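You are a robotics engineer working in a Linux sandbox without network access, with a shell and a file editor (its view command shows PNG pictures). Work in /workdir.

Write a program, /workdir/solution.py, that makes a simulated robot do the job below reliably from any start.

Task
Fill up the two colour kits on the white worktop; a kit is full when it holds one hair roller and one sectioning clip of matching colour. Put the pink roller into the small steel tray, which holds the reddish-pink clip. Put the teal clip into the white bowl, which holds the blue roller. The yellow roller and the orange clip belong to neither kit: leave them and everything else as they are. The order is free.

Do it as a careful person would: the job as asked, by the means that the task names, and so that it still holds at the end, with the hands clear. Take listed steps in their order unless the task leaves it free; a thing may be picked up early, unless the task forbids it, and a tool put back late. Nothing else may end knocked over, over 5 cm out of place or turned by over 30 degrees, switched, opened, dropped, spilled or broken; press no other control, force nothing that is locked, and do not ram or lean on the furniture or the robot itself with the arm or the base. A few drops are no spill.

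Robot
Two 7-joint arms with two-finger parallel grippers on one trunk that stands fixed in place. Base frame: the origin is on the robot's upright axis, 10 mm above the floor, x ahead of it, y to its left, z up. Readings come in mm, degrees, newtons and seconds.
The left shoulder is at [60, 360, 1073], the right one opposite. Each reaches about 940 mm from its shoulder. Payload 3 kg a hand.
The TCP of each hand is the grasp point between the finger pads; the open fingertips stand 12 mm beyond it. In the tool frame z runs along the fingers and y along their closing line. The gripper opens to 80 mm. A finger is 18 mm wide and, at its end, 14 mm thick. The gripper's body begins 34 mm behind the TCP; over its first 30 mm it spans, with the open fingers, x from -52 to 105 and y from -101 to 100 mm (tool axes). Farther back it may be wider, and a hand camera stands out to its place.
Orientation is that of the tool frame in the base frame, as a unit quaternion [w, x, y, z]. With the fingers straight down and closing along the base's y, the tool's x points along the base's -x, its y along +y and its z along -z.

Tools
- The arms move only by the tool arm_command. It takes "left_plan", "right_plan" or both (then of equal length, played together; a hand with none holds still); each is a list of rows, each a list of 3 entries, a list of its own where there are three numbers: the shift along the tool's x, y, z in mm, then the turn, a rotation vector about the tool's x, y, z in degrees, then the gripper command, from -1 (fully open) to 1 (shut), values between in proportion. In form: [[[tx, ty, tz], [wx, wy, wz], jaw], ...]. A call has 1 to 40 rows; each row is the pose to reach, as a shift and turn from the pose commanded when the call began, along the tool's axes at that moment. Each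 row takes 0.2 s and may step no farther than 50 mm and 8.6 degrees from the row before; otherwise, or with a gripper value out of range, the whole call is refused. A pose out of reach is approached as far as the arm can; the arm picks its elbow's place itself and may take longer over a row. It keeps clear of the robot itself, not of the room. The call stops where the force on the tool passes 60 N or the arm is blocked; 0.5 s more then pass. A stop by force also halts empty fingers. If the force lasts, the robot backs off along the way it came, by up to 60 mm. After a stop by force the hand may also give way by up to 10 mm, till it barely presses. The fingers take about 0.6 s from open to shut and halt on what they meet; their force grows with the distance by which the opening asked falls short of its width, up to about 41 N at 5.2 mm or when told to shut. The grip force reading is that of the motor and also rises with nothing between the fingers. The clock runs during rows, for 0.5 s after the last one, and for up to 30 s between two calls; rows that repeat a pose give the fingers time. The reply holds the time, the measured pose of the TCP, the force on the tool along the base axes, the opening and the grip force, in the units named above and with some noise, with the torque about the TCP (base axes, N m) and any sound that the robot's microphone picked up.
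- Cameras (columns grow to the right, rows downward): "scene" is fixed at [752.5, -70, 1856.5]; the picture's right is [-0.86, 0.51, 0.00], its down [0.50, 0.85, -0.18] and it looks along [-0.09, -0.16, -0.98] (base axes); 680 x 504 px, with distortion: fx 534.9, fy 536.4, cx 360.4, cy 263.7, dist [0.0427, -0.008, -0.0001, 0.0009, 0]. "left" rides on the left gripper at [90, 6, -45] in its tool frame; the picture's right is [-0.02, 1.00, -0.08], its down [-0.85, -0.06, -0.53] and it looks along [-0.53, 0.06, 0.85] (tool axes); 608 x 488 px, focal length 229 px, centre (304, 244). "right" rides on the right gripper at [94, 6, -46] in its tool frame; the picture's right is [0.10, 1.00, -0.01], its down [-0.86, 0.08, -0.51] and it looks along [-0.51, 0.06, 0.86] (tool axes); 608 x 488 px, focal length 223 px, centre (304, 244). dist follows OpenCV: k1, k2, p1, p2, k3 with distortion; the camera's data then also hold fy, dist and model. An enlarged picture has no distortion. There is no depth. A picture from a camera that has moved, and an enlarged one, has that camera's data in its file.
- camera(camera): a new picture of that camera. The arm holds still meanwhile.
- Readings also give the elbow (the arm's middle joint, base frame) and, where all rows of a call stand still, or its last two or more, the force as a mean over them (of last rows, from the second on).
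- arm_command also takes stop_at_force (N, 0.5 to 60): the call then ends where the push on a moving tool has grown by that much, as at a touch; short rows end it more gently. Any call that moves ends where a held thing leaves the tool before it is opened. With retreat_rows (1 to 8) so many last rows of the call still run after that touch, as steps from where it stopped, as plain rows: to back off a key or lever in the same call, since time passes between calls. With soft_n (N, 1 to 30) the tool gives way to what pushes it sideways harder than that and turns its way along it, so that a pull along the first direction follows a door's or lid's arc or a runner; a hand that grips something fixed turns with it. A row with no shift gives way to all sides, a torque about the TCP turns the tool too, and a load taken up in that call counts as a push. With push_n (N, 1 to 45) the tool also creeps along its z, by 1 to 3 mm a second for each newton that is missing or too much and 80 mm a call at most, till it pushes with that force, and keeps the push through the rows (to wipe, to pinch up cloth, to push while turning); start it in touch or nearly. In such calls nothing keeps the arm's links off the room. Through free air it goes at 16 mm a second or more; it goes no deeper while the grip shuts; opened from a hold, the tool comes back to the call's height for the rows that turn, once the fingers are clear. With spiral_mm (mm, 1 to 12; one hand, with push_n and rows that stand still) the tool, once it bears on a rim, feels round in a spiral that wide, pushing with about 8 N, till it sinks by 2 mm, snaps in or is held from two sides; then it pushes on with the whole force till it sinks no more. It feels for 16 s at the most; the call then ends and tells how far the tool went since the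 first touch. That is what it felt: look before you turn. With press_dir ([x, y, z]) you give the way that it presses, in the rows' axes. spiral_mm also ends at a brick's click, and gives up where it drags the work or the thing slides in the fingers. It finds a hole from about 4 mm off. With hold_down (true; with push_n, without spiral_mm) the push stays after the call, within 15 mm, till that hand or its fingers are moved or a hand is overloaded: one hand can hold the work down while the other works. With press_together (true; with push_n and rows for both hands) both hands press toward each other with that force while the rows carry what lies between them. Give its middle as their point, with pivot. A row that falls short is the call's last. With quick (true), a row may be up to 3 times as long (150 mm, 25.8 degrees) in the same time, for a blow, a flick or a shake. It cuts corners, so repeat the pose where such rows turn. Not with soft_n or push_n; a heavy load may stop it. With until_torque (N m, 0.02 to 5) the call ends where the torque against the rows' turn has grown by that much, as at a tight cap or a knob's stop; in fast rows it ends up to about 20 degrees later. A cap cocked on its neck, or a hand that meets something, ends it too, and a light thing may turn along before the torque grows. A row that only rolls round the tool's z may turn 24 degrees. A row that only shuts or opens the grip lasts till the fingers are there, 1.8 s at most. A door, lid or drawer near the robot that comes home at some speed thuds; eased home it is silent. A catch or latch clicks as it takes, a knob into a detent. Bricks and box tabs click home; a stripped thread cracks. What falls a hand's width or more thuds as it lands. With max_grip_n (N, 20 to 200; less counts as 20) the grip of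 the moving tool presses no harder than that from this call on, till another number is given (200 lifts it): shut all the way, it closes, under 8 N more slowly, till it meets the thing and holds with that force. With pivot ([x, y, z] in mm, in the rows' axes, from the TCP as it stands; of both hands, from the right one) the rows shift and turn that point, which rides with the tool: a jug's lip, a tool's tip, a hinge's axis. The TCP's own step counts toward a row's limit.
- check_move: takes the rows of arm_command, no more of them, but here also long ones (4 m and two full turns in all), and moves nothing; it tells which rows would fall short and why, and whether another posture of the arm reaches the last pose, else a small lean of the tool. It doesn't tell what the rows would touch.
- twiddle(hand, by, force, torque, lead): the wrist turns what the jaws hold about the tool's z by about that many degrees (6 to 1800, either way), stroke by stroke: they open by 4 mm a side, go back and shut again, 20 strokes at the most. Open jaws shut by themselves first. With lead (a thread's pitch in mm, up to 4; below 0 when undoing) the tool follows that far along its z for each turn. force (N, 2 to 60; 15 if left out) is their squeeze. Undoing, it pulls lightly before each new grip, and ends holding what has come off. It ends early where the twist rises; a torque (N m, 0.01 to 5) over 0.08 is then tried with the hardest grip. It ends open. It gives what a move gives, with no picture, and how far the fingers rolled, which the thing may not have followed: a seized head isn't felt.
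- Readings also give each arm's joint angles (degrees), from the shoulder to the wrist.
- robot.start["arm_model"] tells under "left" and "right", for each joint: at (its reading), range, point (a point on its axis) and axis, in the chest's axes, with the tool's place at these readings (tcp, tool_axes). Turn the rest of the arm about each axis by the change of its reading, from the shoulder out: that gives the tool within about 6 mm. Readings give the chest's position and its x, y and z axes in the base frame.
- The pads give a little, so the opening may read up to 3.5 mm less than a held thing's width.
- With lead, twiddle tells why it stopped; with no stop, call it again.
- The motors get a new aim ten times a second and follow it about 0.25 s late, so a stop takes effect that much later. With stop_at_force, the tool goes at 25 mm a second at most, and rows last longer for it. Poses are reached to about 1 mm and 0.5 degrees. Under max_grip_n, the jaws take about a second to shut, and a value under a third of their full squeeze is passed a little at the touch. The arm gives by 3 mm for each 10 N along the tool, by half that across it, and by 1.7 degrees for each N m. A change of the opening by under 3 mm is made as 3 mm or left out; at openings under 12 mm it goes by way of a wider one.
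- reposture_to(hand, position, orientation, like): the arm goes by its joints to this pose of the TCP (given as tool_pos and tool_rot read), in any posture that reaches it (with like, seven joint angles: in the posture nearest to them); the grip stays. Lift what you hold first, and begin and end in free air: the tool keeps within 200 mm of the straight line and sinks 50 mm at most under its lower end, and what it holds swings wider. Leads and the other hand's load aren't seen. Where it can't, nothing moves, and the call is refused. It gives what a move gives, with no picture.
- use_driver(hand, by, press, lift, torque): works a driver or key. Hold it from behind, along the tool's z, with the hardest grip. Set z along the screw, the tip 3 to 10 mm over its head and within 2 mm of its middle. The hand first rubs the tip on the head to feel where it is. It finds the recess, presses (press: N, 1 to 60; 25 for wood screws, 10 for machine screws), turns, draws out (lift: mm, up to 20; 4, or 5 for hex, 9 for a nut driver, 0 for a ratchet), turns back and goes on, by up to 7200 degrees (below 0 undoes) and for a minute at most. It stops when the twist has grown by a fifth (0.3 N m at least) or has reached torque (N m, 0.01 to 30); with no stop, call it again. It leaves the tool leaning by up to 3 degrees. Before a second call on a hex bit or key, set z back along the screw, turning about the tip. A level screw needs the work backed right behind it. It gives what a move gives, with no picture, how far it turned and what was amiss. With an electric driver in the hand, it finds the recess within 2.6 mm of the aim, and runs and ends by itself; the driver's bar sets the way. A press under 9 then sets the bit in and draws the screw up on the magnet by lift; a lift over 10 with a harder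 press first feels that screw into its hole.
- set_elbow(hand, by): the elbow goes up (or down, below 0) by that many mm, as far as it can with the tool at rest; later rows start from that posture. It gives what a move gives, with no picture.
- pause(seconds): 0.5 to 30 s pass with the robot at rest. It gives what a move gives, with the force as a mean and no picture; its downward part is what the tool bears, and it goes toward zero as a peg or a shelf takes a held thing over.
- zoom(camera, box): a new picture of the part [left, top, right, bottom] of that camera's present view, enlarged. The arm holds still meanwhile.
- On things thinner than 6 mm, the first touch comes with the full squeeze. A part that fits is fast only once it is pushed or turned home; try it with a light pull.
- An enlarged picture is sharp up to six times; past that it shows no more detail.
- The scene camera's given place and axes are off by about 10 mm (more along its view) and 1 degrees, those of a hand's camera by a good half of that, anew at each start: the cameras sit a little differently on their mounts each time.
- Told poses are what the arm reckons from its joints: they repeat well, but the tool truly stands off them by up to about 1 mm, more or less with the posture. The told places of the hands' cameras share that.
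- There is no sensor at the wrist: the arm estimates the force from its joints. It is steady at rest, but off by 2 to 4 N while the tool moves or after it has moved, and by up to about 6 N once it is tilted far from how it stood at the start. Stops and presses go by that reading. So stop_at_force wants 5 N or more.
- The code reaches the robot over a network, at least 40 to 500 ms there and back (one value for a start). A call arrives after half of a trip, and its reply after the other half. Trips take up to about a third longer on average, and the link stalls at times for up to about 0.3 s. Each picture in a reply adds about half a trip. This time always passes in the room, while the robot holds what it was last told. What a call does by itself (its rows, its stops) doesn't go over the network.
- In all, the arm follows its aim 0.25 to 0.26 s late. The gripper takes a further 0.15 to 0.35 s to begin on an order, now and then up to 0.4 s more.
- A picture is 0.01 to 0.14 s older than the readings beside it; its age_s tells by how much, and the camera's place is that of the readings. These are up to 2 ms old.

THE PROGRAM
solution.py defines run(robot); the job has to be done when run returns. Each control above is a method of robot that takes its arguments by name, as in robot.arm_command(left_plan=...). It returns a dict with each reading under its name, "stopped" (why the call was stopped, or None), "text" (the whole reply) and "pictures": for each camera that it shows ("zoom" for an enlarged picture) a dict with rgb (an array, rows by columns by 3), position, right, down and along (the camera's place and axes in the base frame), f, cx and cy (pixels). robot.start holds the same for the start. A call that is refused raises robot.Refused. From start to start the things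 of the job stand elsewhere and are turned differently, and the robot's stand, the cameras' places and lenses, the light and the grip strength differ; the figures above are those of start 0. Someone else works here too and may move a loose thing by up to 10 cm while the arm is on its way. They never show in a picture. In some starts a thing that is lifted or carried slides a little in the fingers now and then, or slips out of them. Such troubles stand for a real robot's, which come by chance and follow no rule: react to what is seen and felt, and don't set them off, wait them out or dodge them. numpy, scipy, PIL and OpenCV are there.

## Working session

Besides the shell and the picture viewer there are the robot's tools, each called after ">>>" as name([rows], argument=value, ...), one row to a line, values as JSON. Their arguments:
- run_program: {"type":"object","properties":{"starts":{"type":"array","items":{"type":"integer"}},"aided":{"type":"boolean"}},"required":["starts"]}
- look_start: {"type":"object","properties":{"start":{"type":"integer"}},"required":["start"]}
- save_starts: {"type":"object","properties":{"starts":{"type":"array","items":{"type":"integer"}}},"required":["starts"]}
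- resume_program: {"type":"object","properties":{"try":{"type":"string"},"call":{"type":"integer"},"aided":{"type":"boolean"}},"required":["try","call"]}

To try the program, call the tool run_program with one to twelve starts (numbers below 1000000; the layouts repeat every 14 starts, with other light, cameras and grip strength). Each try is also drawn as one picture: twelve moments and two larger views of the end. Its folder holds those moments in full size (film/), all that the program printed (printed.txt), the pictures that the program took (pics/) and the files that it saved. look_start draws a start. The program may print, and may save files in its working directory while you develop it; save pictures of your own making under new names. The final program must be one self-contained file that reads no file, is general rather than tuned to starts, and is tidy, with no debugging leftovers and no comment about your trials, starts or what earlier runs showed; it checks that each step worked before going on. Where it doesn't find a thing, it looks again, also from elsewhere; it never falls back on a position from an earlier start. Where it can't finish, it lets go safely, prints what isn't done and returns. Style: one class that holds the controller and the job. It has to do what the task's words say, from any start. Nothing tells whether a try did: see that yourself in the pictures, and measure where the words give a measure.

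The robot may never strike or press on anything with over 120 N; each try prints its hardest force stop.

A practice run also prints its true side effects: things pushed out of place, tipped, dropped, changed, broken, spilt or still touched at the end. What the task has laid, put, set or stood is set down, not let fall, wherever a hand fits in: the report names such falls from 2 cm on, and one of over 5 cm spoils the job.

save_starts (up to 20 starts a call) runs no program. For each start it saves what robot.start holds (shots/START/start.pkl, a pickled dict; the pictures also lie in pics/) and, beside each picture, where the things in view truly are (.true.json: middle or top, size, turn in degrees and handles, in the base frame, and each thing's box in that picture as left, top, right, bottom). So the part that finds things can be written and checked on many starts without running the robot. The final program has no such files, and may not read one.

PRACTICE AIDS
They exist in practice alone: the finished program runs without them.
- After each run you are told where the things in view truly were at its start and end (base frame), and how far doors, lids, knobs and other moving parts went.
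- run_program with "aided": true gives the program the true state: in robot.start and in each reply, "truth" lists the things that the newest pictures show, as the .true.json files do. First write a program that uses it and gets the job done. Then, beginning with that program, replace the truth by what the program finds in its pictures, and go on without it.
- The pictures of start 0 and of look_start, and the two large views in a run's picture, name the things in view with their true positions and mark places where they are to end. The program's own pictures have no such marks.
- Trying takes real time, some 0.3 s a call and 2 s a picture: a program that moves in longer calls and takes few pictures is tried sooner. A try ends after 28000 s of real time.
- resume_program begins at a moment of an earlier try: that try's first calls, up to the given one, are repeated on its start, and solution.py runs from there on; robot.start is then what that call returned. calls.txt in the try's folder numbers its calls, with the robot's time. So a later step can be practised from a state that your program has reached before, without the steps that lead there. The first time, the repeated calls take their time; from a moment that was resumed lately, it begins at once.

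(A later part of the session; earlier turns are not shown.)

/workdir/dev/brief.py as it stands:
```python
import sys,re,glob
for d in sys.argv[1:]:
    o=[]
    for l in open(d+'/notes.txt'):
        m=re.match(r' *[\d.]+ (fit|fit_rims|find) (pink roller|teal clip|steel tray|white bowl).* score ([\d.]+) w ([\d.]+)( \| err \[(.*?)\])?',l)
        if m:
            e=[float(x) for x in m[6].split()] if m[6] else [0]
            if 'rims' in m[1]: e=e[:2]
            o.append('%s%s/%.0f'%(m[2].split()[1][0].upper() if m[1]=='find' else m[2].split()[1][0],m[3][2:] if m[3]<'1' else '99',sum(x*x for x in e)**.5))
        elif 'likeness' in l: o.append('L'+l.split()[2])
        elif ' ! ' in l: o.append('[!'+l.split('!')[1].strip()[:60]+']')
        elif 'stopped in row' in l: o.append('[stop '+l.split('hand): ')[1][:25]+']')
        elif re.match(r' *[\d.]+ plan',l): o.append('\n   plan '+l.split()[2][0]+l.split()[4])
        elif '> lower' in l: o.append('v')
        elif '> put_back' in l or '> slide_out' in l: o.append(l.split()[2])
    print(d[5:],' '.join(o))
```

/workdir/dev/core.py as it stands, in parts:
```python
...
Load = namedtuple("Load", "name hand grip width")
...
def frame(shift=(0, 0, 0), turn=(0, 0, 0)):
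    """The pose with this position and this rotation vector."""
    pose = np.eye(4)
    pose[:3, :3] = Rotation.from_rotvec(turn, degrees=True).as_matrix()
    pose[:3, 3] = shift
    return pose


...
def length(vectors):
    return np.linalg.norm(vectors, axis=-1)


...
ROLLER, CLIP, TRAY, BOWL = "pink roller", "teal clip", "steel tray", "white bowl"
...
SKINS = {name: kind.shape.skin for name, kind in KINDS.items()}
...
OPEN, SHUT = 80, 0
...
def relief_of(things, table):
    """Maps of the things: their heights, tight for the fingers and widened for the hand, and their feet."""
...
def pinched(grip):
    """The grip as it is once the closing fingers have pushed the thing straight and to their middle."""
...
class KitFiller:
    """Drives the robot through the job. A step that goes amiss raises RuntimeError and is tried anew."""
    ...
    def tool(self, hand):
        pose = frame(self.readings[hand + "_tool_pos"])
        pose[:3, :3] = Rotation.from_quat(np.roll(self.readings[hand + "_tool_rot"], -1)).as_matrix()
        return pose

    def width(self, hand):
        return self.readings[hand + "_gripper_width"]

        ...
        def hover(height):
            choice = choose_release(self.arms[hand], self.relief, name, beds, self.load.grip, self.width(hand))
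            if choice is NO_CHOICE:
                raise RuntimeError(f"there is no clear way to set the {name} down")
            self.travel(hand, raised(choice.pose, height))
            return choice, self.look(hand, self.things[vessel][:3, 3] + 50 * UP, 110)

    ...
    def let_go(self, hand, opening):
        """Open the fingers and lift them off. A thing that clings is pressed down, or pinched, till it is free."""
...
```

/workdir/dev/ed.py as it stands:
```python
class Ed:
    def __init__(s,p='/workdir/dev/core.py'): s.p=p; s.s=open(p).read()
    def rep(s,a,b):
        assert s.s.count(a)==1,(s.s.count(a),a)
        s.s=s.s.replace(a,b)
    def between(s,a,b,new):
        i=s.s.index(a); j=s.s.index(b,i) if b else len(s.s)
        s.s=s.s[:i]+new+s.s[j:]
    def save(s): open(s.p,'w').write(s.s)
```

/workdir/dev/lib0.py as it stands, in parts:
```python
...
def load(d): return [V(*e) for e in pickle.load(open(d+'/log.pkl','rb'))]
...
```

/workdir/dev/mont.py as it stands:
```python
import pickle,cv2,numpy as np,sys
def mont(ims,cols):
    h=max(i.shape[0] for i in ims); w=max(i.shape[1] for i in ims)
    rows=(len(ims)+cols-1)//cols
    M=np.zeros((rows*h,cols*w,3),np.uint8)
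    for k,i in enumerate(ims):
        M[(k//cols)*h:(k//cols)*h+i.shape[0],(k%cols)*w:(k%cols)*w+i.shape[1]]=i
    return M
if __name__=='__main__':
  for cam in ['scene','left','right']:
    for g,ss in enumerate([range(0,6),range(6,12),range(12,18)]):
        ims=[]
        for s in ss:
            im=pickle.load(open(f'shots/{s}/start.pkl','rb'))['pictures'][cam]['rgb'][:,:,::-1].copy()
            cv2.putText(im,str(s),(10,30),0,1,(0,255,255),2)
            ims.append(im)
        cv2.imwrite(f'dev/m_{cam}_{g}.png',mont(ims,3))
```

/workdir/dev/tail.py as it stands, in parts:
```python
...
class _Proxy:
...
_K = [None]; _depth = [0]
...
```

View /workdir/runs/018_start15/film.png

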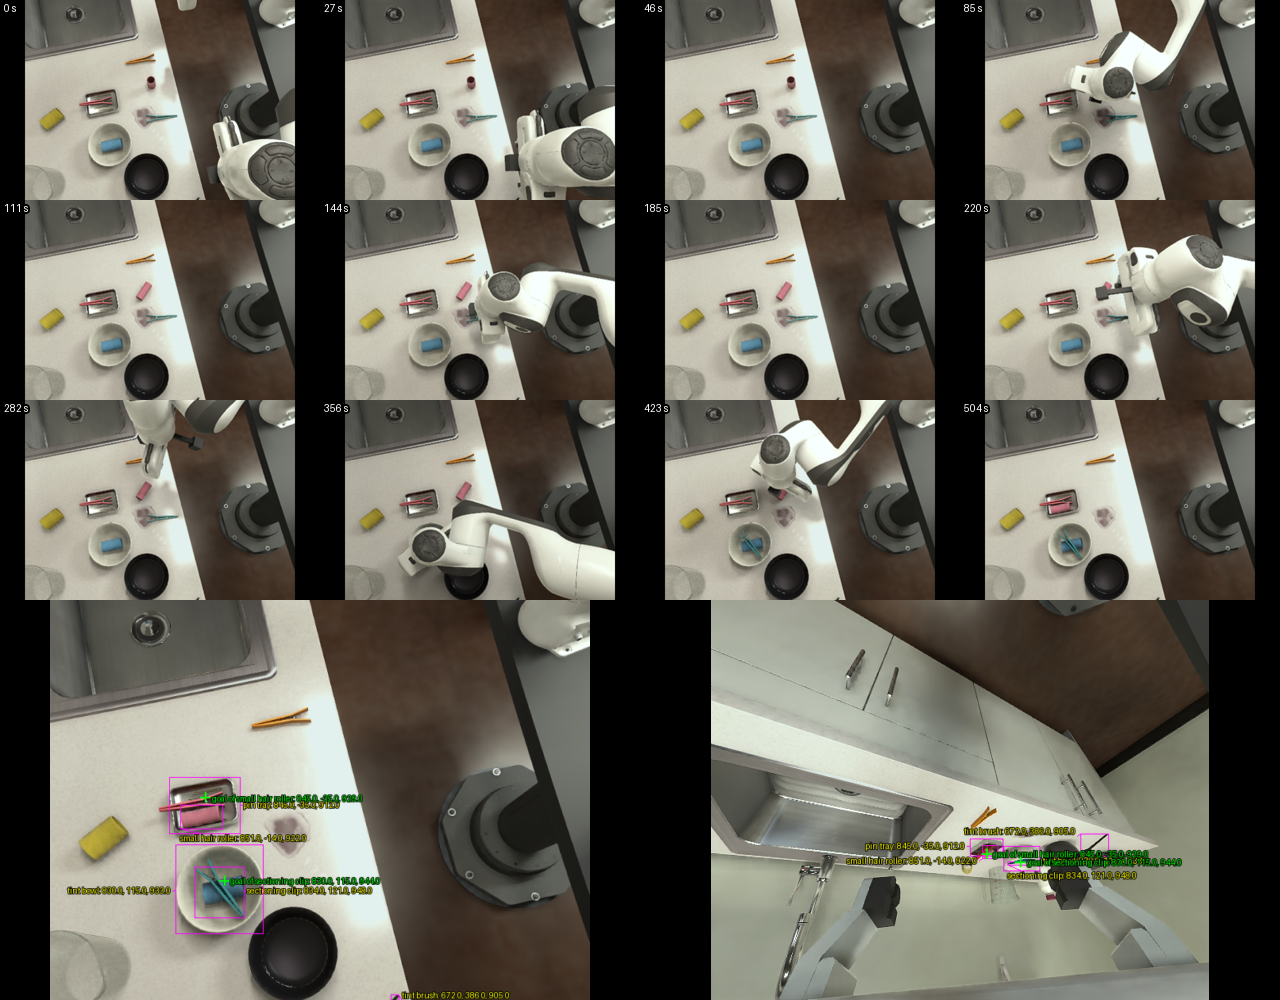

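```bash
cd /workdir && sed -n 92,108p runs/007_start3/calls.txt | cut -c1-220; grep -n -E "#(9[5-9]|10[0-6]) " runs/007_start3/notes.txt | cut -c1-200; cat dev/rp.py; python3 dev/brief.py runs/017_* | grep -o "L[-0-9.]* L[-0-9.]*" | tr '\n' ';'; cat runs/014_start3/notes.txt runs/015_start3/notes.txt | cut -c1-150
```

```text
92 166.3 s arm_command
93 168.7 s arm_command
94 168.8 s zoom
95 168.9 s zoom
96 169.1 s camera
97 172.9 s arm_command
98 173.0 s zoom
99 173.2 s zoom
100 173.4 s camera
101 175.2 s arm_command
102 177.8 s arm_command
103 179.6 s arm_command
104 181.8 s arm_command
105 183.5 s arm_command
106 183.6 s camera
107 184.9 s arm_command
108 185.0 s camera
92: 172.9   #97 left 15 rows -> [ 747.5  111.6 1013.     0.8    0.3  -91.2] w 12.0 g 15.9 F [-1.1, -0.2, 0.1] q [-132  -45  138   72   29   75  -85]  
95: 175.2   #101 left 5 rows -> [747.1 110.2 988.8   0.3   0.3 -90.6] w 12.0 g 15.8 F [-0.7, -0.1, -1.0] q [-132  -46  138   74   30   72  -85]  
97: 177.8   #102 left 10 rows -> [747.6 110.1 964.7   0.4  -0.1 -91.1] w 12.0 g 15.8 F [0.8, 1.0, 0.1] q [-131  -47  138   76   31   69  -86]  
98: 179.6   #103 left 4 rows -> [747.5 110.2 964.7   0.4  -0.1 -91.1] w 22.0 g 0.1 F [0.7, 1.0, -0.1] q [-131  -47  138   76   31   69  -86]  
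99: 181.8   #104 left 8 rows -> [ 747.2  110.3 1025.1    0.4   -0.1  -91.1] w 22.0 g 0.0 F [-0.6, 1.3, -0.2] q [-131  -44  136   72   30   76  -85]  
101: 183.5   #105 left 3 rows -> [ 723.1  119.  1066.3    0.2   -0.4  -91.2] w 79.8 g 0.0 F [0.1, 0.7, 1.1] q [-128  -37  134   78   26   76  -84]  
import sys,pickle,os
sys.path.insert(0,'/workdir/dev')
import numpy as np, cv2
import core
from core import *
from mont import mont
np.set_printoptions(precision=1,suppress=True,linewidth=200)
class Fake:
    def __init__(s,st): s.start=st
class Log:
    def __init__(s,d):
        s.d=d if '/' in d else '/workdir/runs/'+d
        P=pickle.load(open(s.d+'/log.pkl','rb')); s.start,s.calls,s.S=P[:3]; s.E=P[3] if len(P)>3 else []
        s.k=KitFiller(Fake(s.start))
        s.things,s.table,s.mounts=s.S[0][:3]
        s.k.mounts=s.mounts; s.k.table=s.table
        if len(s.S[0])>3: s.k.tints=s.S[0][3]
        s.pics=[i+1 for i,c in enumerate(s.calls) if c[0] in('camera','zoom')]
    def readings(s,n):
        return next((c[2] for c in s.calls[:n][::-1] if 'left_tool_pos' in c[2]),s.start)
    def pic(s,n):
        name,kw,r=s.calls[n-1]
        return kw['camera'],r['pictures']['zoom' if name=='zoom' else kw['camera']]
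    def shot(s,n):
        s.k.readings=s.readings(n); cam,p=s.pic(n)
        return make_view(cam,p),s.k.robot_solids(cam)
    def views(s,ns): return s.k.developed([s.shot(n) for n in ns])
    def survey(s): return s.pics[:15]
    def truth(s,n): return s.calls[n-1][2].get('truth')
def ps(P):
    if P is None: return 'None'
    return '%s yaw %.1f pitch %.1f zup %.2f' % (P[:3, 3], np.degrees(np.arctan2(P[1, 0], P[0, 0])), np.degrees(np.arcsin(np.clip(P[2, 0], -1, 1))), P[2, 2])
def crops(L,ns,name,point,half=80,poses=(),size=260,maskf=None):
    ims=[]
    for n,v in zip(ns,L.views(ns)):
        point=np.array(point,float)
        if unit(point-v.pose[:3,3])@v.pose[:3,2]<0.3: continue
        along=unit(point-v.pose[:3,3]); across=unit(np.cross(v.pose[:3,1],along)); down=np.cross(along,across); st=2*half/size
        ras=(point-half*(across+down),st*across,st*down,(size,size))
        im=resampled(v,np.ascontiguousarray(L.pic(n)[1]['rgb'][:,:,::-1]),*ras)
        m=resampled(v,(maskf or colour_mask)(v,KINDS[name]),*ras); seen=resampled(v,v.seen,*ras)
        im2=im.copy(); im2[m>.5]=(0.4*im2[m>.5]+0.6*np.array((255,0,255))).astype(np.uint8); im2[seen<.5]//=3
        P=v.pose.copy(); P[:3,:3]=np.c_[across,down,along]
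        sv=v._replace(pose=P,focal=length(point-v.pose[:3,3])/st,centre=np.full(2,size/2))
        for nm,pose in poses:
            for part in KINDS[nm].shape.parts:
                h=cv2.convexHull(np.rint(project(sv,carried(pose,np.vstack(part)))*8).astype(np.int32)); cv2.polylines(im2,[h],True,(0,255,0),1,cv2.LINE_AA,3)
        cv2.putText(im,'%d %s'%(n,v.camera),(2,12),0,.4,(0,255,255),1)
        ims.append(np.hstack([im,im2]))
    return ims
def surveys(L):
    """lists of picture calls that make up whole surveys"""
    out=[]; P=L.pics; cams=''.join(L.pic(n)[0][0] for n in P); i=0
    import re
    for m in re.finditer('sssrrrrrrllllll',cams): out.append(P[m.start():m.end()])
    return out
def truths(L,ns):
    T=[]
    for n in ns:
        for t in L.truth(n) or []:
            if not any(o['name']==t['name'] and length(np.subtract(o['centre'],t['centre']))<9 for o in T): T.append(t)
    g=lambda n:[t for t in T if t['name']==n]; out={}
    for n,k in (('small hair roller',ROLLER),('medium hair roller','blue roller'),('large hair roller','yellow roller'),('lid','bottle cap'),('pin tray',TRAY),('measuring jug','jug')):
        if g(n): out[k]=g(n)[0]
    b=sorted(g('tint bowl'),key=lambda t:t['centre'][1])
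    if len(b)==2: out[BOWL]=b[0]; out['black bowl']=b[-1]
    cl=g('sectioning clip')
    for c in ('pink','orange','teal'):
        j=g(c+' clip jaw')
        if not j or not cl: continue
        t=min(cl,key=lambda t:length(np.subtract(t['centre'],j[0]['centre'])))
        if length(np.subtract(t['centre'],j[0]['centre']))>20: continue
        t=dict(t); t['centre']=(np.array(t['centre'])+j[0]['centre'])/2; out[c+' clip']=t
    return out
def true_pose(name,t):
    if 'roller' in name:
        h=t['foot_top_z'][1]-t['foot_top_z'][0]
        if h>58: return frame(t['centre'],(0,90,0))
        return frame(t['centre'],(0,0,t['yaw']))
    if name=='pink clip': return frame(t['centre'],(0,0,t['yaw']))@frame(turn=(0,t['tilt'],0))
    return frame(t['centre'],(0,0,t['yaw']))
L0.03 L-0.06;L0.00 L0.00;L-0.09 L-0.46;L0.08 L-0.08;L0.08 L0.08;L-0.05 L-0.05;L0.02 L-0.18;L0.36 L0.29;L0.04 L0.13;L-0.04 L-0.08;L0.06 L0.00;L-0.00 L0.05;L0.01 L-0.36;L0.00 L0.00;L-0.06 L-0.09;L-0.29 L-0.50; 181.1   #1 left 4 rows -> [747.3 110.3 964.6   0.4  -0.1 -91.1] w 22.0 g 0.0 F [0.8, 1.0, -0.1] q [-131  -47  138   76   31   69  -86]  
 183.1   #3 left 6 rows -> [747.  110.5 986.7   0.4  -0.1 -91.1] w 22.0 g 0.2 F [-0.3, 0.6, 0.9] q [-131  -46  137   75   31   71  -86]  
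 183.1 > clings
 183.1 likeness 0.57 (0.0s)
 183.1 likeness 0.85 (0.0s)
 183.1 clings True
 183.1 > lower left [747.3 110.3 964.6   0.4  -0.1 -91.1]
 185.5   #5 left 8 rows -> [747.8 110.3 964.8   0.4  -0.1 -91.1] w 22.0 g 0.1 F [-0.4, 0.6, 0.2] q [-131  -47  137   76   32   69  -86]  
 187.7   #6 left 4 rows -> [747.8 110.3 964.9   0.2  -0.1 -91.2] w 11.9 g 22.7 F [-0.3, 0.3, 0.3] q [-131  -47  137   76   32   69  -86]  
 189.5   #7 left 4 rows -> [747.8 110.3 964.9   0.2  -0.1 -91.2] w 21.8 g 0.1 F [-0.3, 0.3, 0.2] q [-131  -47  137   76   32   69  -86]  
 191.5   #9 left 6 rows -> [747.3 110.  987.1   0.2  -0.1 -91.2] w 21.8 g 0.1 F [1.0, 0.8, -0.4] q [-132  -45  138   75   30   71  -86]  
 191.5 > clings
 191.5 likeness 0.56 (0.0s)
 191.5 likeness 0.85 (0.0s)
 191.5 clings True
 191.5 > lower left [747.3 110.3 964.6   0.4  -0.1 -91.1]
 193.9   #11 left 8 rows -> [747.4 111.2 964.1   0.2  -0.1 -91.2] w 21.8 g 0.0 F [0.6, 0.7, 0.3] q [-131  -47  138   76   31   69  -86]  
 196.3   #12 left 4 rows -> [747.3 110.3 964.2   0.5  -0.5 -91.2] w 11.9 g 22.0 F [-0.6, 0.8, -1.0] q [-131  -47  138   76   31   68  -86]  
 198.1   #13 left 4 rows -> [747.3 110.3 964.1   0.5  -0.5 -91.2] w 21.8 g 0.1 F [-0.4, 0.8, -1.0] q [-131  -47  138   76   31   68  -86]  
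 200.1   #15 left 6 rows -> [747.  110.7 986.2   0.5  -0.5 -91.2] w 21.8 g 0.1 F [0.3, 0.6, -1.5] q [-131  -46  137   75   30   70  -86]  
 200.1 > clings
 200.1 likeness 0.58 (0.0s)
 200.1 likeness 0.84 (0.0s)
 200.1 clings True
 200.1 > lower left [747.3 110.3 964.6   0.4  -0.1 -91.1]
 202.6   #17 left 8 rows -> [747.6 110.3 964.7   0.3  -0.  -91.2] w 21.8 g 0.0 F [-0.3, -0.9, 0.2] q [-131  -47  138   76   32   69  -86]  
 204.8   #18 left 4 rows -> [747.7 110.4 964.8   0.3  -0.  -91.2] w 12.0 g 21.7 F [-0.2, -1.1, 0.3] q [-131  -47  138   76   32   69  -86]  
 206.6   #19 left 4 rows -> [747.7 110.4 964.8   0.3  -0.  -91.2] w 22.0 g 0.0 F [-0.1, -0.9, 0.1] q [-131  -47  138   76   32   69  -86]  
 208.6   #20 left 7 rows -> [ 748.2  110.5 1009.8    0.3   -0.   -91.2] w 22.0 g 0.1 F [0.5, 0.0, -1.3] q [-132  -44  138   73   29   74  -85]  
after 0 regrips flutter None 0.0 STUCK (array([753. , 115.5, 958.5]), -91.0, 4, [746.0, 116.0, 931.0])
after 0 regrips hard None 0.0 STUCK (array([752.5, 115.5, 958.5]), -91.0, 4, [746.0, 116.0, 931.0])
after 0 regrips flick None 0.4 STUCK (array([753. , 116.5, 958.5]), -91.0, 3, [746.0, 116.0, 931.0])
after 0 regrips press stopped in row 9 (left hand): the force on the tool changed by as much as was asked; the commanded pose now lies on the row's li
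does not stick again (array([743.5, 118.5, 957. ]), -91.0, 2, [749.0, 116.0, 931.0])
```

```bash
cd /workdir && python3 - <<'E'
import sys; sys.path.insert(0,'dev')
from ed import Ed
e=Ed()
e.rep("release, views = hover(50)","release, views = hover(40)")
e.save()
E
grep -n "hover(" dev/core.py
cat > dev/x_letgo.py <<'E'


def run(robot):
    st, calls, S = pickle.load(open('/workdir/runs/007_start3/log.pkl', 'rb'))[:3]
    now = robot.start
    P = _Proxy(robot); P.start = st
    k = _K[0] = KitFiller(P); k.readings = {**st, **now}; h = 'left'; k.openings[h] = SHUT
    k.things, k.table, k.mounts = S[0][:3]
    k.relief = relief_of({n: p for n, p in k.things.items() if n in SKINS and n != CLIP}, k.table)
    R = P.camera(camera=h)['truth']
    j = next(t for t in R if t['name'] == 'teal clip jaw')
    c = min((t for t in R if t['name'] == 'sectioning clip'), key=lambda t: length(np.subtract(t['centre'], j['centre'])))
    pose = frame((np.array(c['centre']) + j['centre']) / 2, (0, 0, c['yaw']))
    k.load = Load(CLIP, h, pinched(np.linalg.inv(pose) @ k.tool(h)), k.width(h))
    k.let_go(h, 22)
    k.run()
E
cat dev/core.py dev/tail.py dev/x_letgo.py > solution.py
```

```text
1174:        def hover(height):
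1181:        release, views = hover(40)
1185:            release, views = hover(25)
```

>>> resume_program(try="007_start3", call=102, aided=true)

```text
start 3: the program ran to its end; ended at 244 s after 42 calls; force stops 0; side effects: none; picture: runs/019_start3/film.png
truly, at the start (base frame, mm): small hair roller middle [735.0, -223.0, 923.0], turned -166.0 degrees; pin tray middle [749.0, -78.0, 920.0], turned 180.0 degrees; sectioning clip middle [585.0, -23.0, 916.0], turned -20.0 degrees; tint bowl middle [746.0, 116.0, 940.0], turned -159.0 degrees; lid middle [740.0, 324.0, 1062.0], turned -65.0 degrees; tint bowl middle [636.0, 243.0, 940.0], turned -176.0 degrees; developer bottle middle [740.0, 324.0, 989.0], turned -65.0 degrees; medium hair roller middle [746.0, 116.0, 931.0], turned -159.0 degrees; sectioning clip middle [605.0, -166.0, 916.0], turned -176.0 degrees; orange clip jaw middle [603.0, -155.0, 916.0], turned to -0.0 degrees (shut 0.0, open 32.0); measuring jug middle [900.0, 248.0, 982.0], turned 43.0 degrees; hair grip middle [743.0, -104.0, 914.0], turned 180.0 degrees; sectioning clip middle [768.0, -87.0, 930.0], turned 180.0 degrees; pink clip jaw middle [767.0, -76.0, 930.0], turned to -0.0 degrees (shut 0.0, open 32.0); hair grip middle [755.0, -91.0, 914.0], turned 175.0 degrees; teal clip jaw middle [582.0, -34.0, 916.0], turned to -0.0 degrees (shut 0.0, open 32.0)
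truly, at the end (base frame, mm): small hair roller middle [757.0, -58.0, 929.0], turned 175.0 degrees; pin tray middle [749.0, -78.0, 920.0], turned 180.0 degrees; sectioning clip middle [758.0, 117.0, 955.0], turned -91.0 degrees; tint bowl middle [746.0, 116.0, 940.0], turned -159.0 degrees; lid middle [740.0, 324.0, 1062.0], turned -65.0 degrees; tint brush middle [638.0, 427.0, 912.0], turned -173.0 degrees; tint bowl middle [636.0, 243.0, 940.0], turned -176.0 degrees; developer bottle middle [740.0, 324.0, 989.0], turned -65.0 degrees; sectioning clip middle [605.0, -166.0, 916.0], turned -176.0 degrees; orange clip jaw middle [603.0, -155.0, 916.0], turned to -0.0 degrees (shut 0.0, open 32.0)
truly, parts that move: orange clip jaw turns from 0 (shut) to 32 (open) degrees: -0 at the start, -0 to -0 on the way, -0 at the end; pink clip jaw turns from 0 (shut) to 32 (open) degrees: -0 at the start, -0 to -0 on the way, -0 at the end; teal clip jaw turns from 0 (shut) to 32 (open) degrees: -0 at the start, -0 to -0 on the way, -0 at the end; kitchen scale tare button slides from 0 (shut) to 2 (open) mm: -0 at the start, -0 to -0 on the way, -0 at the end
```

```bash
cd /workdir && head -30 runs/019_start3/notes.txt | cut -c1-210
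```

```text
 179.9   #2 left 4 rows -> [747.3 110.3 964.7   0.4  -0.1 -91.1] w 22.0 g 0.0 F [0.8, 1.0, 0.0] q [-131  -47  138   76   31   69  -86]  
 181.9   #4 left 6 rows -> [747.1 110.6 986.8   0.4  -0.1 -91.1] w 22.0 g 0.0 F [-0.6, 1.3, 0.8] q [-131  -46  137   75   31   71  -86]  
 181.9 > clings
 181.9 likeness 0.60 (0.0s)
 181.9 likeness 0.84 (0.0s)
 181.9 clings True
 185.9   #6 left 21 rows -> [748.  110.2 960.6   0.3  -0.  -91.1] w 22.0 g 0.0 F [0.5, 0.5, 1.8] q [-131  -48  137   76   32   69  -87] stopped in row 16 (left hand): the force on the tool changed by as much as
 187.9   #8 left 6 rows -> [747.7 110.5 982.4   0.4  -0.1 -91.1] w 22.0 g 0.2 F [0.4, 0.7, -1.0] q [-130  -46  136   75   32   71  -86]  
 187.9 > clings
 187.9 likeness -0.10 (0.0s)
 187.9 likeness -0.13 (0.0s)
 187.9 clings False
 190.4   #10 left 8 rows -> [ 747.1  110.5 1027.5    0.4   -0.1  -91.1] w 22.0 g 0.1 F [0.7, 0.3, -0.1] q [-130  -44  135   71   31   76  -86]  
 190.4 > survey
 192.6   #11 reposture_to right [400.1, -429.5, 1181.8] [7.2, -50.9, -19.5, 148.0, -2.9, 66.3, -41.5] None
 196.2   #12 left 14 rows -> [ 399.1  429.3 1179.7  -10.9  -16.2  -35. ] w 22.0 g 0.0 F [-0.9, 1.4, 0.0] q [-140   67  140  147  -31   75  -16]  
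 202.1   #13 reposture_to left [398.8, 429.6, 1179.9] [7.0, -51.0, -19.6, 148.3, -2.5, 66.2, -41.6] None
 205.1   #18 right 8 rows -> [ 589.7 -229.5 1169.1    0.   -12.1    9.8] w 80.0 g 0.2 F [-0.5, -2.4, -1.6] q [ 10 -10   4 118  -3  60   6]  
 207.2   #20 right 7 rows -> [ 619.8  -90.6 1139.7   -0.     8.3  -24.9] w 80.0 g 0.0 F [0.0, -1.2, -0.4] q [16 16 10 85  1 86 51]  
 211.7   #22 right 18 rows -> [ 639.2 -120.5 1170.7   -9.8  -10.    90.1] w 80.0 g 0.0 F [0.6, -0.7, -2.3] q [ 11   9  17  94 -17  73 -58]  
 215.4   #24 right 15 rows -> [ 650.5  -59.5 1150.3   -0.1  -32.   180. ] w 80.0 g 0.1 F [-0.3, -2.4, -2.4] q [   9    5   21  110  -27   40 -133]  
 217.8   #26 right 8 rows -> [ 599.7 -200.3 1130.     0.1  -28.1  135. ] w 80.0 g 0.1 F [0.3, -0.9, -1.0] q [   3  -12   14  132  -10   33 -111]  
 221.9   #28 right 16 rows -> [ 400.5 -429.5 1179.4   11.   -15.9   34.8] w 80.0 g 0.0 F [-0.7, 1.1, -1.3] q [-17 -47  -2 148  15  68 -57]  
 223.4   #29 reposture_to right [400.7, -429.4, 1179.3] [7.4, -50.6, -19.8, 148.1, -2.6, 66.2, -41.7] None
 225.9   #31 left 8 rows -> [ 589.4  229.  1170.5    0.   -12.5  -10.4] w 79.8 g 0.0 F [-0.4, 0.6, 0.3] q [ 10 -10   5 119  -3  59   5]  
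 228.2   #33 left 7 rows -> [ 619.5   89.9 1140.1   -0.1    8.    25.2] w 79.8 g 0.0 F [-0.1, 1.4, -0.5] q [16 16 10 86  1 85 51]  
 232.7   #35 left 18 rows -> [ 640.3  120.4 1170.9    9.8   -9.7  -90.2] w 79.8 g 0.0 F [0.0, 0.8, -1.2] q [ 10   9  17  94 -17  74 -59]  
 236.4   #37 left 15 rows -> [ 650.    59.  1149.1    0.1  -32.2 -180. ] w 79.8 g 0.1 F [0.0, -0.6, -0.3] q [   8    5   22  111  -28   39 -133]  
 238.8   #39 left 8 rows -> [ 600.5  200.7 1130.3   -0.1  -28.1 -134.9] w 79.8 g 0.1 F [-0.5, -1.2, -0.1] q [   2  -12   15  132  -10   33 -111]  
 242.8   #41 left 16 rows -> [ 399.5  430.  1181.1  -10.9  -15.9  -35.1] w 79.8 g 0.0 F [0.3, 0.3, -0.7] q [-18 -47  -1 148  16  68 -58]  
```

```bash
cd /workdir && cp dev/core.py solution.py && python3 - <<'E'
import ast,re
src=open('solution.py').read(); t=ast.parse(src)
names=[n.name for n in ast.walk(t) if isinstance(n,(ast.FunctionDef,ast.ClassDef))]
names+=[x.id for n in t.body if isinstance(n,ast.Assign) for tg in n.targets for x in ast.walk(tg) if isinstance(x,ast.Name)]
names+=[a.asname or a.name for n in t.body if isinstance(n,(ast.Import,ast.ImportFrom)) for a in n.names]
print('unused:',[n for n in set(names) if len(re.findall(r'\b'+n+r'\b',src))<2])
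print(re.findall(r'truth|open\(|pickle',src))
E
```

```text
unused: ['__init__']
[]
```

>>> run_program(starts=[140,141,142,143,144,145,146], aided=false)

```text
start 140: the program ran to its end; ended at 292 s after 177 calls; force stops 0; side effects: none; picture: runs/020_start140/film.png
truly, at the start (base frame, mm): small hair roller middle [775.0, -294.0, 932.0], turned -161.0 degrees; pin tray middle [772.0, -179.0, 910.0], turned 158.0 degrees; sectioning clip middle [646.0, -206.0, 907.0], turned -119.0 degrees; tint bowl middle [810.0, -32.0, 930.0], turned -168.0 degrees; orange clip jaw middle [634.0, -289.0, 907.0], turned to -0.0 degrees (shut 0.0, open 32.0); sectioning clip middle [635.0, -301.0, 907.0], turned 177.0 degrees; teal clip jaw middle [636.0, -201.0, 907.0], turned to -0.0 degrees (shut 0.0, open 32.0); tint bowl middle [716.0, 102.0, 930.0], turned 177.0 degrees; hair grip middle [756.0, -201.0, 905.0], turned 158.0 degrees; hair grip middle [766.0, -177.0, 905.0], turned 163.0 degrees; hair grip middle [772.0, -194.0, 905.0], turned 153.0 degrees; sectioning clip middle [787.0, -195.0, 921.0], turned 160.0 degrees; pink clip jaw middle [790.0, -184.0, 920.0], turned to -0.0 degrees (shut 0.0, open 32.0); hair grip middle [776.0, -153.0, 905.0], turned 153.0 degrees; hair grip middle [782.0, -170.0, 905.0], turned 158.0 degrees; lid middle [891.0, 92.0, 1053.0], turned -150.0 degrees
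truly, at the end (base frame, mm): small hair roller middle [787.0, -165.0, 919.0], turned -25.0 degrees; pin tray middle [772.0, -179.0, 910.0], turned 158.0 degrees; sectioning clip middle [818.0, -31.0, 946.0], turned -102.0 degrees; tint bowl middle [810.0, -32.0, 930.0], turned -168.0 degrees; sectioning clip middle [635.0, -301.0, 907.0], turned 177.0 degrees; orange clip jaw middle [634.0, -289.0, 907.0], turned to -0.0 degrees (shut 0.0, open 32.0)
truly, parts that move: orange clip jaw turns from 0 (shut) to 32 (open) degrees: -0 at the start, -0 to -0 on the way, -0 at the end; teal clip jaw turns from 0 (shut) to 32 (open) degrees: -0 at the start, -0 to -0 on the way, -0 at the end; pink clip jaw turns from 0 (shut) to 32 (open) degrees: -0 at the start, -0 to -0 on the way, -0 at the end; kitchen scale tare button slides from 0 (shut) to 2 (open) mm: -0 at the start, -0 to -0 on the way, -0 at the end
Looking again: the teal clip is not seen where it was.

start 141: the program ran to its end; ended at 287 s after 146 calls; force stops 0; side effects: none; picture: runs/020_start141/film.png
truly, at the start (base frame, mm): small hair roller middle [666.0, -68.0, 934.0], turned 104.0 degrees; pin tray middle [845.0, -35.0, 912.0], turned -179.0 degrees; sectioning clip middle [652.0, 60.0, 909.0], turned -6.0 degrees; tint bowl middle [830.0, 115.0, 933.0], turned -179.0 degrees; sectioning clip middle [689.0, -175.0, 909.0], turned -178.0 degrees; orange clip jaw middle [688.0, -163.0, 909.0], turned to -0.0 degrees (shut 0.0, open 32.0); tint bowl middle [733.0, 233.0, 933.0], turned -178.0 degrees; lid middle [900.0, 328.0, 1055.0], turned -125.0 degrees; teal clip jaw middle [652.0, 49.0, 909.0], turned to -0.0 degrees (shut 0.0, open 32.0); tint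 brush middle [672.0, 386.0, 905.0], turned -146.0 degrees
truly, at the end (base frame, mm): small hair roller middle [849.0, -12.0, 922.0], turned -180.0 degrees; pin tray middle [845.0, -35.0, 912.0], turned -179.0 degrees; sectioning clip middle [834.0, 120.0, 948.0], turned -60.0 degrees; tint bowl middle [830.0, 115.0, 933.0], turned -179.0 degrees; tint brush middle [672.0, 386.0, 905.0], turned -146.0 degrees
truly, parts that move: orange clip jaw turns from 0 (shut) to 32 (open) degrees: -0 at the start, -0 to -0 on the way, -0 at the end; teal clip jaw turns from 0 (shut) to 32 (open) degrees: -0 at the start, -0 to -0 on the way, -0 at the end; kitchen scale tare button slides from 0 (shut) to 2 (open) mm: -0 at the start, -0 to -0 on the way, -0 at the end; pink clip jaw turns from 0 (shut) to 32 (open) degrees: -0 at the start, -0 to -0 on the way, -0 at the end

start 142: the program ran to its end; ended at 317 s after 184 calls; force stops 0; side effects: none; picture: runs/020_start142/film.png
truly, at the start (base frame, mm): small hair roller middle [585.0, 11.0, 940.0], turned 114.0 degrees; pin tray middle [734.0, -42.0, 918.0], turned 169.0 degrees; sectioning clip middle [599.0, -105.0, 915.0], turned 68.0 degrees; tint bowl middle [739.0, 108.0, 939.0], turned -163.0 degrees; tint bowl middle [621.0, 225.0, 939.0], turned -173.0 degrees; lid middle [796.0, 314.0, 1061.0], turned -133.0 degrees; sectioning clip middle [611.0, -186.0, 915.0], turned -173.0 degrees; orange clip jaw middle [609.0, -175.0, 915.0], turned to -0.0 degrees (shut 0.0, open 32.0); tint brush middle [564.0, 371.0, 911.0], turned -146.0 degrees; developer bottle middle [796.0, 314.0, 987.0], turned -133.0 degrees; medium hair roller middle [739.0, 108.0, 930.0], turned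 -163.0 degrees; teal clip jaw middle [610.0, -108.0, 915.0], turned to -0.0 degrees (shut 0.0, open 32.0); kitchen scale tare button middle [599.0, 515.0, 928.0], slid to -0.0 (shut 0.0, open 2.0); hair grip middle [733.0, -15.0, 913.0], turned 164.0 degrees; hair grip middle [723.0, -66.0, 913.0], turned 169.0 degrees; hair grip middle [741.0, -28.0, 913.0], turned 169.0 degrees
truly, at the end (base frame, mm): small hair roller middle [745.0, -25.0, 927.0], turned 167.0 degrees; pin tray middle [734.0, -41.0, 918.0], turned 169.0 degrees; sectioning clip middle [747.0, 112.0, 954.0], turned -75.0 degrees; tint bowl middle [739.0, 108.0, 939.0], turned -163.0 degrees; tint brush middle [564.0, 371.0, 911.0], turned -146.0 degrees; tint bowl middle [621.0, 225.0, 939.0], turned -173.0 degrees; kitchen scale middle [678.0, 579.0, 917.0], turned -83.0 degrees; sectioning clip middle [611.0, -186.0, 915.0], turned -173.0 degrees; orange clip jaw middle [609.0, -175.0, 915.0], turned to -0.0 degrees (shut 0.0, open 32.0)
truly, parts that move: orange clip jaw turns from 0 (shut) to 32 (open) degrees: -0 at the start, -0 to -0 on the way, -0 at the end; teal clip jaw turns from 0 (shut) to 32 (open) degrees: -0 at the start, -0 to -0 on the way, -0 at the end; kitchen scale tare button slides from 0 (shut) to 2 (open) mm: -0 at the start, -0 to -0 on the way, -0 at the end; pink clip jaw turns from 0 (shut) to 32 (open) degrees: -0 at the start, -0 to -0 on the way, -0 at the end
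Looking again: the teal clip is not seen where it was.

start 143: the program ran to its end; ended at 280 s after 144 calls; force stops 0; side effects: none; picture: runs/020_start143/film.png
truly, at the start (base frame, mm): small hair roller middle [735.0, -223.0, 923.0], turned -166.0 degrees; pin tray middle [749.0, -78.0, 920.0], turned 180.0 degrees; sectioning clip middle [585.0, -23.0, 916.0], turned -20.0 degrees; tint bowl middle [746.0, 116.0, 940.0], turned -159.0 degrees; lid middle [740.0, 324.0, 1062.0], turned -65.0 degrees; tint bowl middle [636.0, 243.0, 940.0], turned -176.0 degrees; sectioning clip middle [605.0, -166.0, 916.0], turned -176.0 degrees; orange clip jaw middle [603.0, -155.0, 916.0], turned to -0.0 degrees (shut 0.0, open 32.0); developer bottle middle [740.0, 324.0, 989.0], turned -65.0 degrees; medium hair roller middle [746.0, 116.0, 931.0], turned -159.0 degrees; teal clip jaw middle [582.0, -34.0, 916.0], turned to -0.0 degrees (shut 0.0, open 32.0)
truly, at the end (base frame, mm): small hair roller middle [759.0, -59.0, 928.0], turned 176.0 degrees; pin tray middle [749.0, -78.0, 920.0], turned 180.0 degrees; sectioning clip middle [753.0, 117.0, 955.0], turned -90.0 degrees; tint bowl middle [746.0, 116.0, 940.0], turned -159.0 degrees; lid middle [740.0, 324.0, 1062.0], turned -65.0 degrees; tint brush middle [638.0, 427.0, 912.0], turned -173.0 degrees; tint bowl middle [636.0, 243.0, 940.0], turned -176.0 degrees; developer bottle middle [740.0, 324.0, 989.0], turned -65.0 degrees; sectioning clip middle [605.0, -166.0, 916.0], turned -176.0 degrees; orange clip jaw middle [603.0, -155.0, 916.0], turned to -0.0 degrees (shut 0.0, open 32.0)
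truly, parts that move: orange clip jaw turns from 0 (shut) to 32 (open) degrees: -0 at the start, -0 to -0 on the way, -0 at the end; teal clip jaw turns from 0 (shut) to 32 (open) degrees: -0 at the start, -0 to -0 on the way, -0 at the end; kitchen scale tare button slides from 0 (shut) to 2 (open) mm: -0 at the start, -0 to -0 on the way, -0 at the end; pink clip jaw turns from 0 (shut) to 32 (open) degrees: -0 at the start, -0 to -0 on the way, -0 at the end

start 144: the program ran to its end; ended at 236 s after 145 calls; force stops 0; side effects: none; picture: runs/020_start144/film.png
truly, at the start (base frame, mm): small hair roller middle [768.0, -106.0, 946.0], turned -176.0 degrees; pin tray middle [799.0, -8.0, 924.0], turned -169.0 degrees; sectioning clip middle [557.0, 266.0, 921.0], turned -147.0 degrees; tint bowl middle [812.0, 124.0, 945.0], turned -180.0 degrees; sectioning clip middle [654.0, -128.0, 921.0], turned -179.0 degrees; orange clip jaw middle [652.0, -117.0, 921.0], turned to -0.0 degrees (shut 0.0, open 32.0); hair grip middle [797.0, -35.0, 919.0], turned -169.0 degrees; sectioning clip middle [820.0, -14.0, 935.0], turned -168.0 degrees; hair grip middle [792.0, -10.0, 919.0], turned -164.0 degrees; hair grip middle [807.0, -20.0, 919.0], turned -174.0 degrees; pink clip jaw middle [816.0, -3.0, 935.0], turned to -0.0 degrees (shut 0.0, open 32.0); hair grip middle [801.0, 5.0, 919.0], turned -169.0 degrees; hair grip middle [787.0, 16.0, 919.0], turned -174.0 degrees; lid middle [833.0, 380.0, 1067.0], turned -110.0 degrees; teal clip jaw middle [550.0, 275.0, 921.0], turned to -0.0 degrees (shut 0.0, open 32.0); tint bowl middle [704.0, 280.0, 945.0], turned -179.0 degrees
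truly, at the end (base frame, mm): small hair roller middle [798.0, 13.0, 932.0], turned 10.0 degrees; pin tray middle [799.0, -8.0, 924.0], turned -169.0 degrees; sectioning clip middle [810.0, 118.0, 960.0], turned 105.0 degrees; tint bowl middle [812.0, 124.0, 945.0], turned -180.0 degrees; tint brush middle [667.0, 402.0, 917.0], turned -174.0 degrees; kitchen scale tare button middle [711.0, 514.0, 934.0], slid to -0.0 (shut 0.0, open 2.0); tint bowl middle [704.0, 280.0, 945.0], turned -179.0 degrees; lid middle [833.0, 380.0, 1067.0], turned -110.0 degrees
truly, parts that move: orange clip jaw turns from 0 (shut) to 32 (open) degrees: -0 at the start, -0 to -0 on the way, -0 at the end; pink clip jaw turns from 0 (shut) to 32 (open) degrees: -0 at the start, -0 to -0 on the way, -0 at the end; teal clip jaw turns from 0 (shut) to 32 (open) degrees: -0 at the start, -0 to -0 on the way, -0 at the end; kitchen scale tare button slides from 0 (shut) to 2 (open) mm: -0 at the start, -0 to -0 on the way, -0 at the end

start 145: the program ran to its end; ended at 295 s after 178 calls; force stops 0; side effects: none; picture: runs/020_start145/film.png
truly, at the start (base frame, mm): small hair roller middle [762.0, -138.0, 941.0], turned 157.0 degrees; pin tray middle [749.0, -65.0, 919.0], turned -158.0 degrees; sectioning clip middle [629.0, 11.0, 916.0], turned 74.0 degrees; tint bowl middle [735.0, 113.0, 940.0], turned -172.0 degrees; lid middle [776.0, 249.0, 1062.0], turned -39.0 degrees; developer bottle middle [776.0, 249.0, 988.0], turned -39.0 degrees; tint bowl middle [634.0, 258.0, 940.0], turned -176.0 degrees; sectioning clip middle [603.0, -151.0, 916.0], turned -176.0 degrees; orange clip jaw middle [601.0, -140.0, 916.0], turned to -0.0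 degrees (shut 0.0, open 32.0); medium hair roller middle [735.0, 113.0, 931.0], turned -172.0 degrees; teal clip jaw middle [640.0, 9.0, 916.0], turned to -0.0 degrees (shut 0.0, open 32.0); large hair roller middle [870.0, 82.0, 931.0], turned 137.0 degrees; measuring jug middle [939.0, 278.0, 982.0], turned -34.0 degrees; tint brush middle [651.0, 417.0, 912.0], turned -178.0 degrees; hair grip middle [733.0, -43.0, 914.0], turned -163.0 degrees; pink clip jaw middle [765.0, -57.0, 930.0], turned to -0.0 degrees (shut 0.0, open 32.0)
truly, at the end (base frame, mm): small hair roller middle [745.0, -41.0, 927.0], turned 22.0 degrees; pin tray middle [749.0, -65.0, 919.0], turned -158.0 degrees; sectioning clip middle [740.0, 117.0, 955.0], turned -62.0 degrees; tint bowl middle [735.0, 113.0, 940.0], turned -172.0 degrees; tint bowl middle [634.0, 258.0, 940.0], turned -176.0 degrees; tint brush middle [651.0, 417.0, 912.0], turned -178.0 degrees; kitchen scale middle [653.0, 619.0, 918.0], turned -135.0 degrees; lid middle [776.0, 249.0, 1062.0], turned -39.0 degrees; sectioning clip middle [603.0, -151.0, 916.0], turned -176.0 degrees; orange clip jaw middle [601.0, -140.0, 916.0], turned to -0.0 degrees (shut 0.0, open 32.0)
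truly, parts that move: orange clip jaw turns from 0 (shut) to 32 (open) degrees: -0 at the start, -0 to -0 on the way, -0 at the end; teal clip jaw turns from 0 (shut) to 32 (open) degrees: -0 at the start, -0 to -0 on the way, -0 at the end; pink clip jaw turns from 0 (shut) to 32 (open) degrees: -0 at the start, -0 to -0 on the way, -0 at the end; kitchen scale tare button slides from 0 (shut) to 2 (open) mm: -0 at the start, -0 to -0 on the way, -0 at the end
Looking again: the teal clip is not seen where it was.

start 146: the program ran to its end; ended at 329 s after 171 calls; force stops 0; side effects: none; picture: runs/020_start146/film.png
truly, at the start (base frame, mm): small hair roller middle [633.0, -260.0, 941.0], turned 70.0 degrees; pin tray middle [746.0, -90.0, 919.0], turned 178.0 degrees; sectioning clip middle [603.0, -33.0, 916.0], turned -78.0 degrees; tint bowl middle [715.0, 54.0, 940.0], turned -168.0 degrees; lid middle [765.0, 295.0, 1062.0], turned -111.0 degrees; tint bowl middle [641.0, 190.0, 940.0], turned -179.0 degrees; developer bottle middle [765.0, 295.0, 988.0], turned -111.0 degrees; sectioning clip middle [589.0, -217.0, 916.0], turned -179.0 degrees; orange clip jaw middle [587.0, -206.0, 916.0], turned to -0.0 degrees (shut 0.0, open 32.0); medium hair roller middle [715.0, 54.0, 931.0], turned -168.0 degrees; tint brush middle [590.0, 390.0, 912.0], turned 170.0 degrees; hair grip middle [739.0, -116.0, 914.0], turned 178.0 degrees; teal clip jaw middle [592.0, -36.0, 916.0], turned to -0.0 degrees (shut 0.0, open 32.0); measuring jug middle [930.0, 110.0, 982.0], turned 41.0 degrees; sectioning clip middle [765.0, -101.0, 930.0], turned -180.0 degrees; kitchen scale tare button middle [634.0, 462.0, 928.0], slid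 to -0.0 (shut 0.0, open 2.0)
truly, at the end (base frame, mm): small hair roller middle [755.0, -70.0, 928.0], turned -1.0 degrees; pin tray middle [746.0, -90.0, 919.0], turned 178.0 degrees; sectioning clip middle [722.0, 55.0, 955.0], turned -90.0 degrees; tint bowl middle [715.0, 54.0, 940.0], turned -168.0 degrees; kitchen scale tare button middle [634.0, 462.0, 928.0], slid to -0.0 (shut 0.0, open 2.0); tint brush middle [590.0, 390.0, 912.0], turned 170.0 degrees; sectioning clip middle [589.0, -217.0, 916.0], turned -179.0 degrees; orange clip jaw middle [587.0, -206.0, 916.0], turned to -0.0 degrees (shut 0.0, open 32.0); lid middle [765.0, 295.0, 1062.0], turned -111.0 degrees; tint bowl middle [641.0, 190.0, 940.0], turned -179.0 degrees; kitchen scale middle [720.0, 517.0, 918.0], turned -90.0 degrees; developer bottle middle [765.0, 295.0, 988.0], turned -111.0 degrees
truly, parts that move: orange clip jaw turns from 0 (shut) to 32 (open) degrees: -0 at the start, -0 to -0 on the way, -0 at the end; teal clip jaw turns from 0 (shut) to 32 (open) degrees: -0 at the start, -0 to -0 on the way, -0 at the end; kitchen scale tare button slides from 0 (shut) to 2 (open) mm: -0 at the start, -0 to -0 on the way, -0 at the end; pink clip jaw turns from 0 (shut) to 32 (open) degrees: -0 at the start, -0 to -0 on the way, -0 at the end
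```

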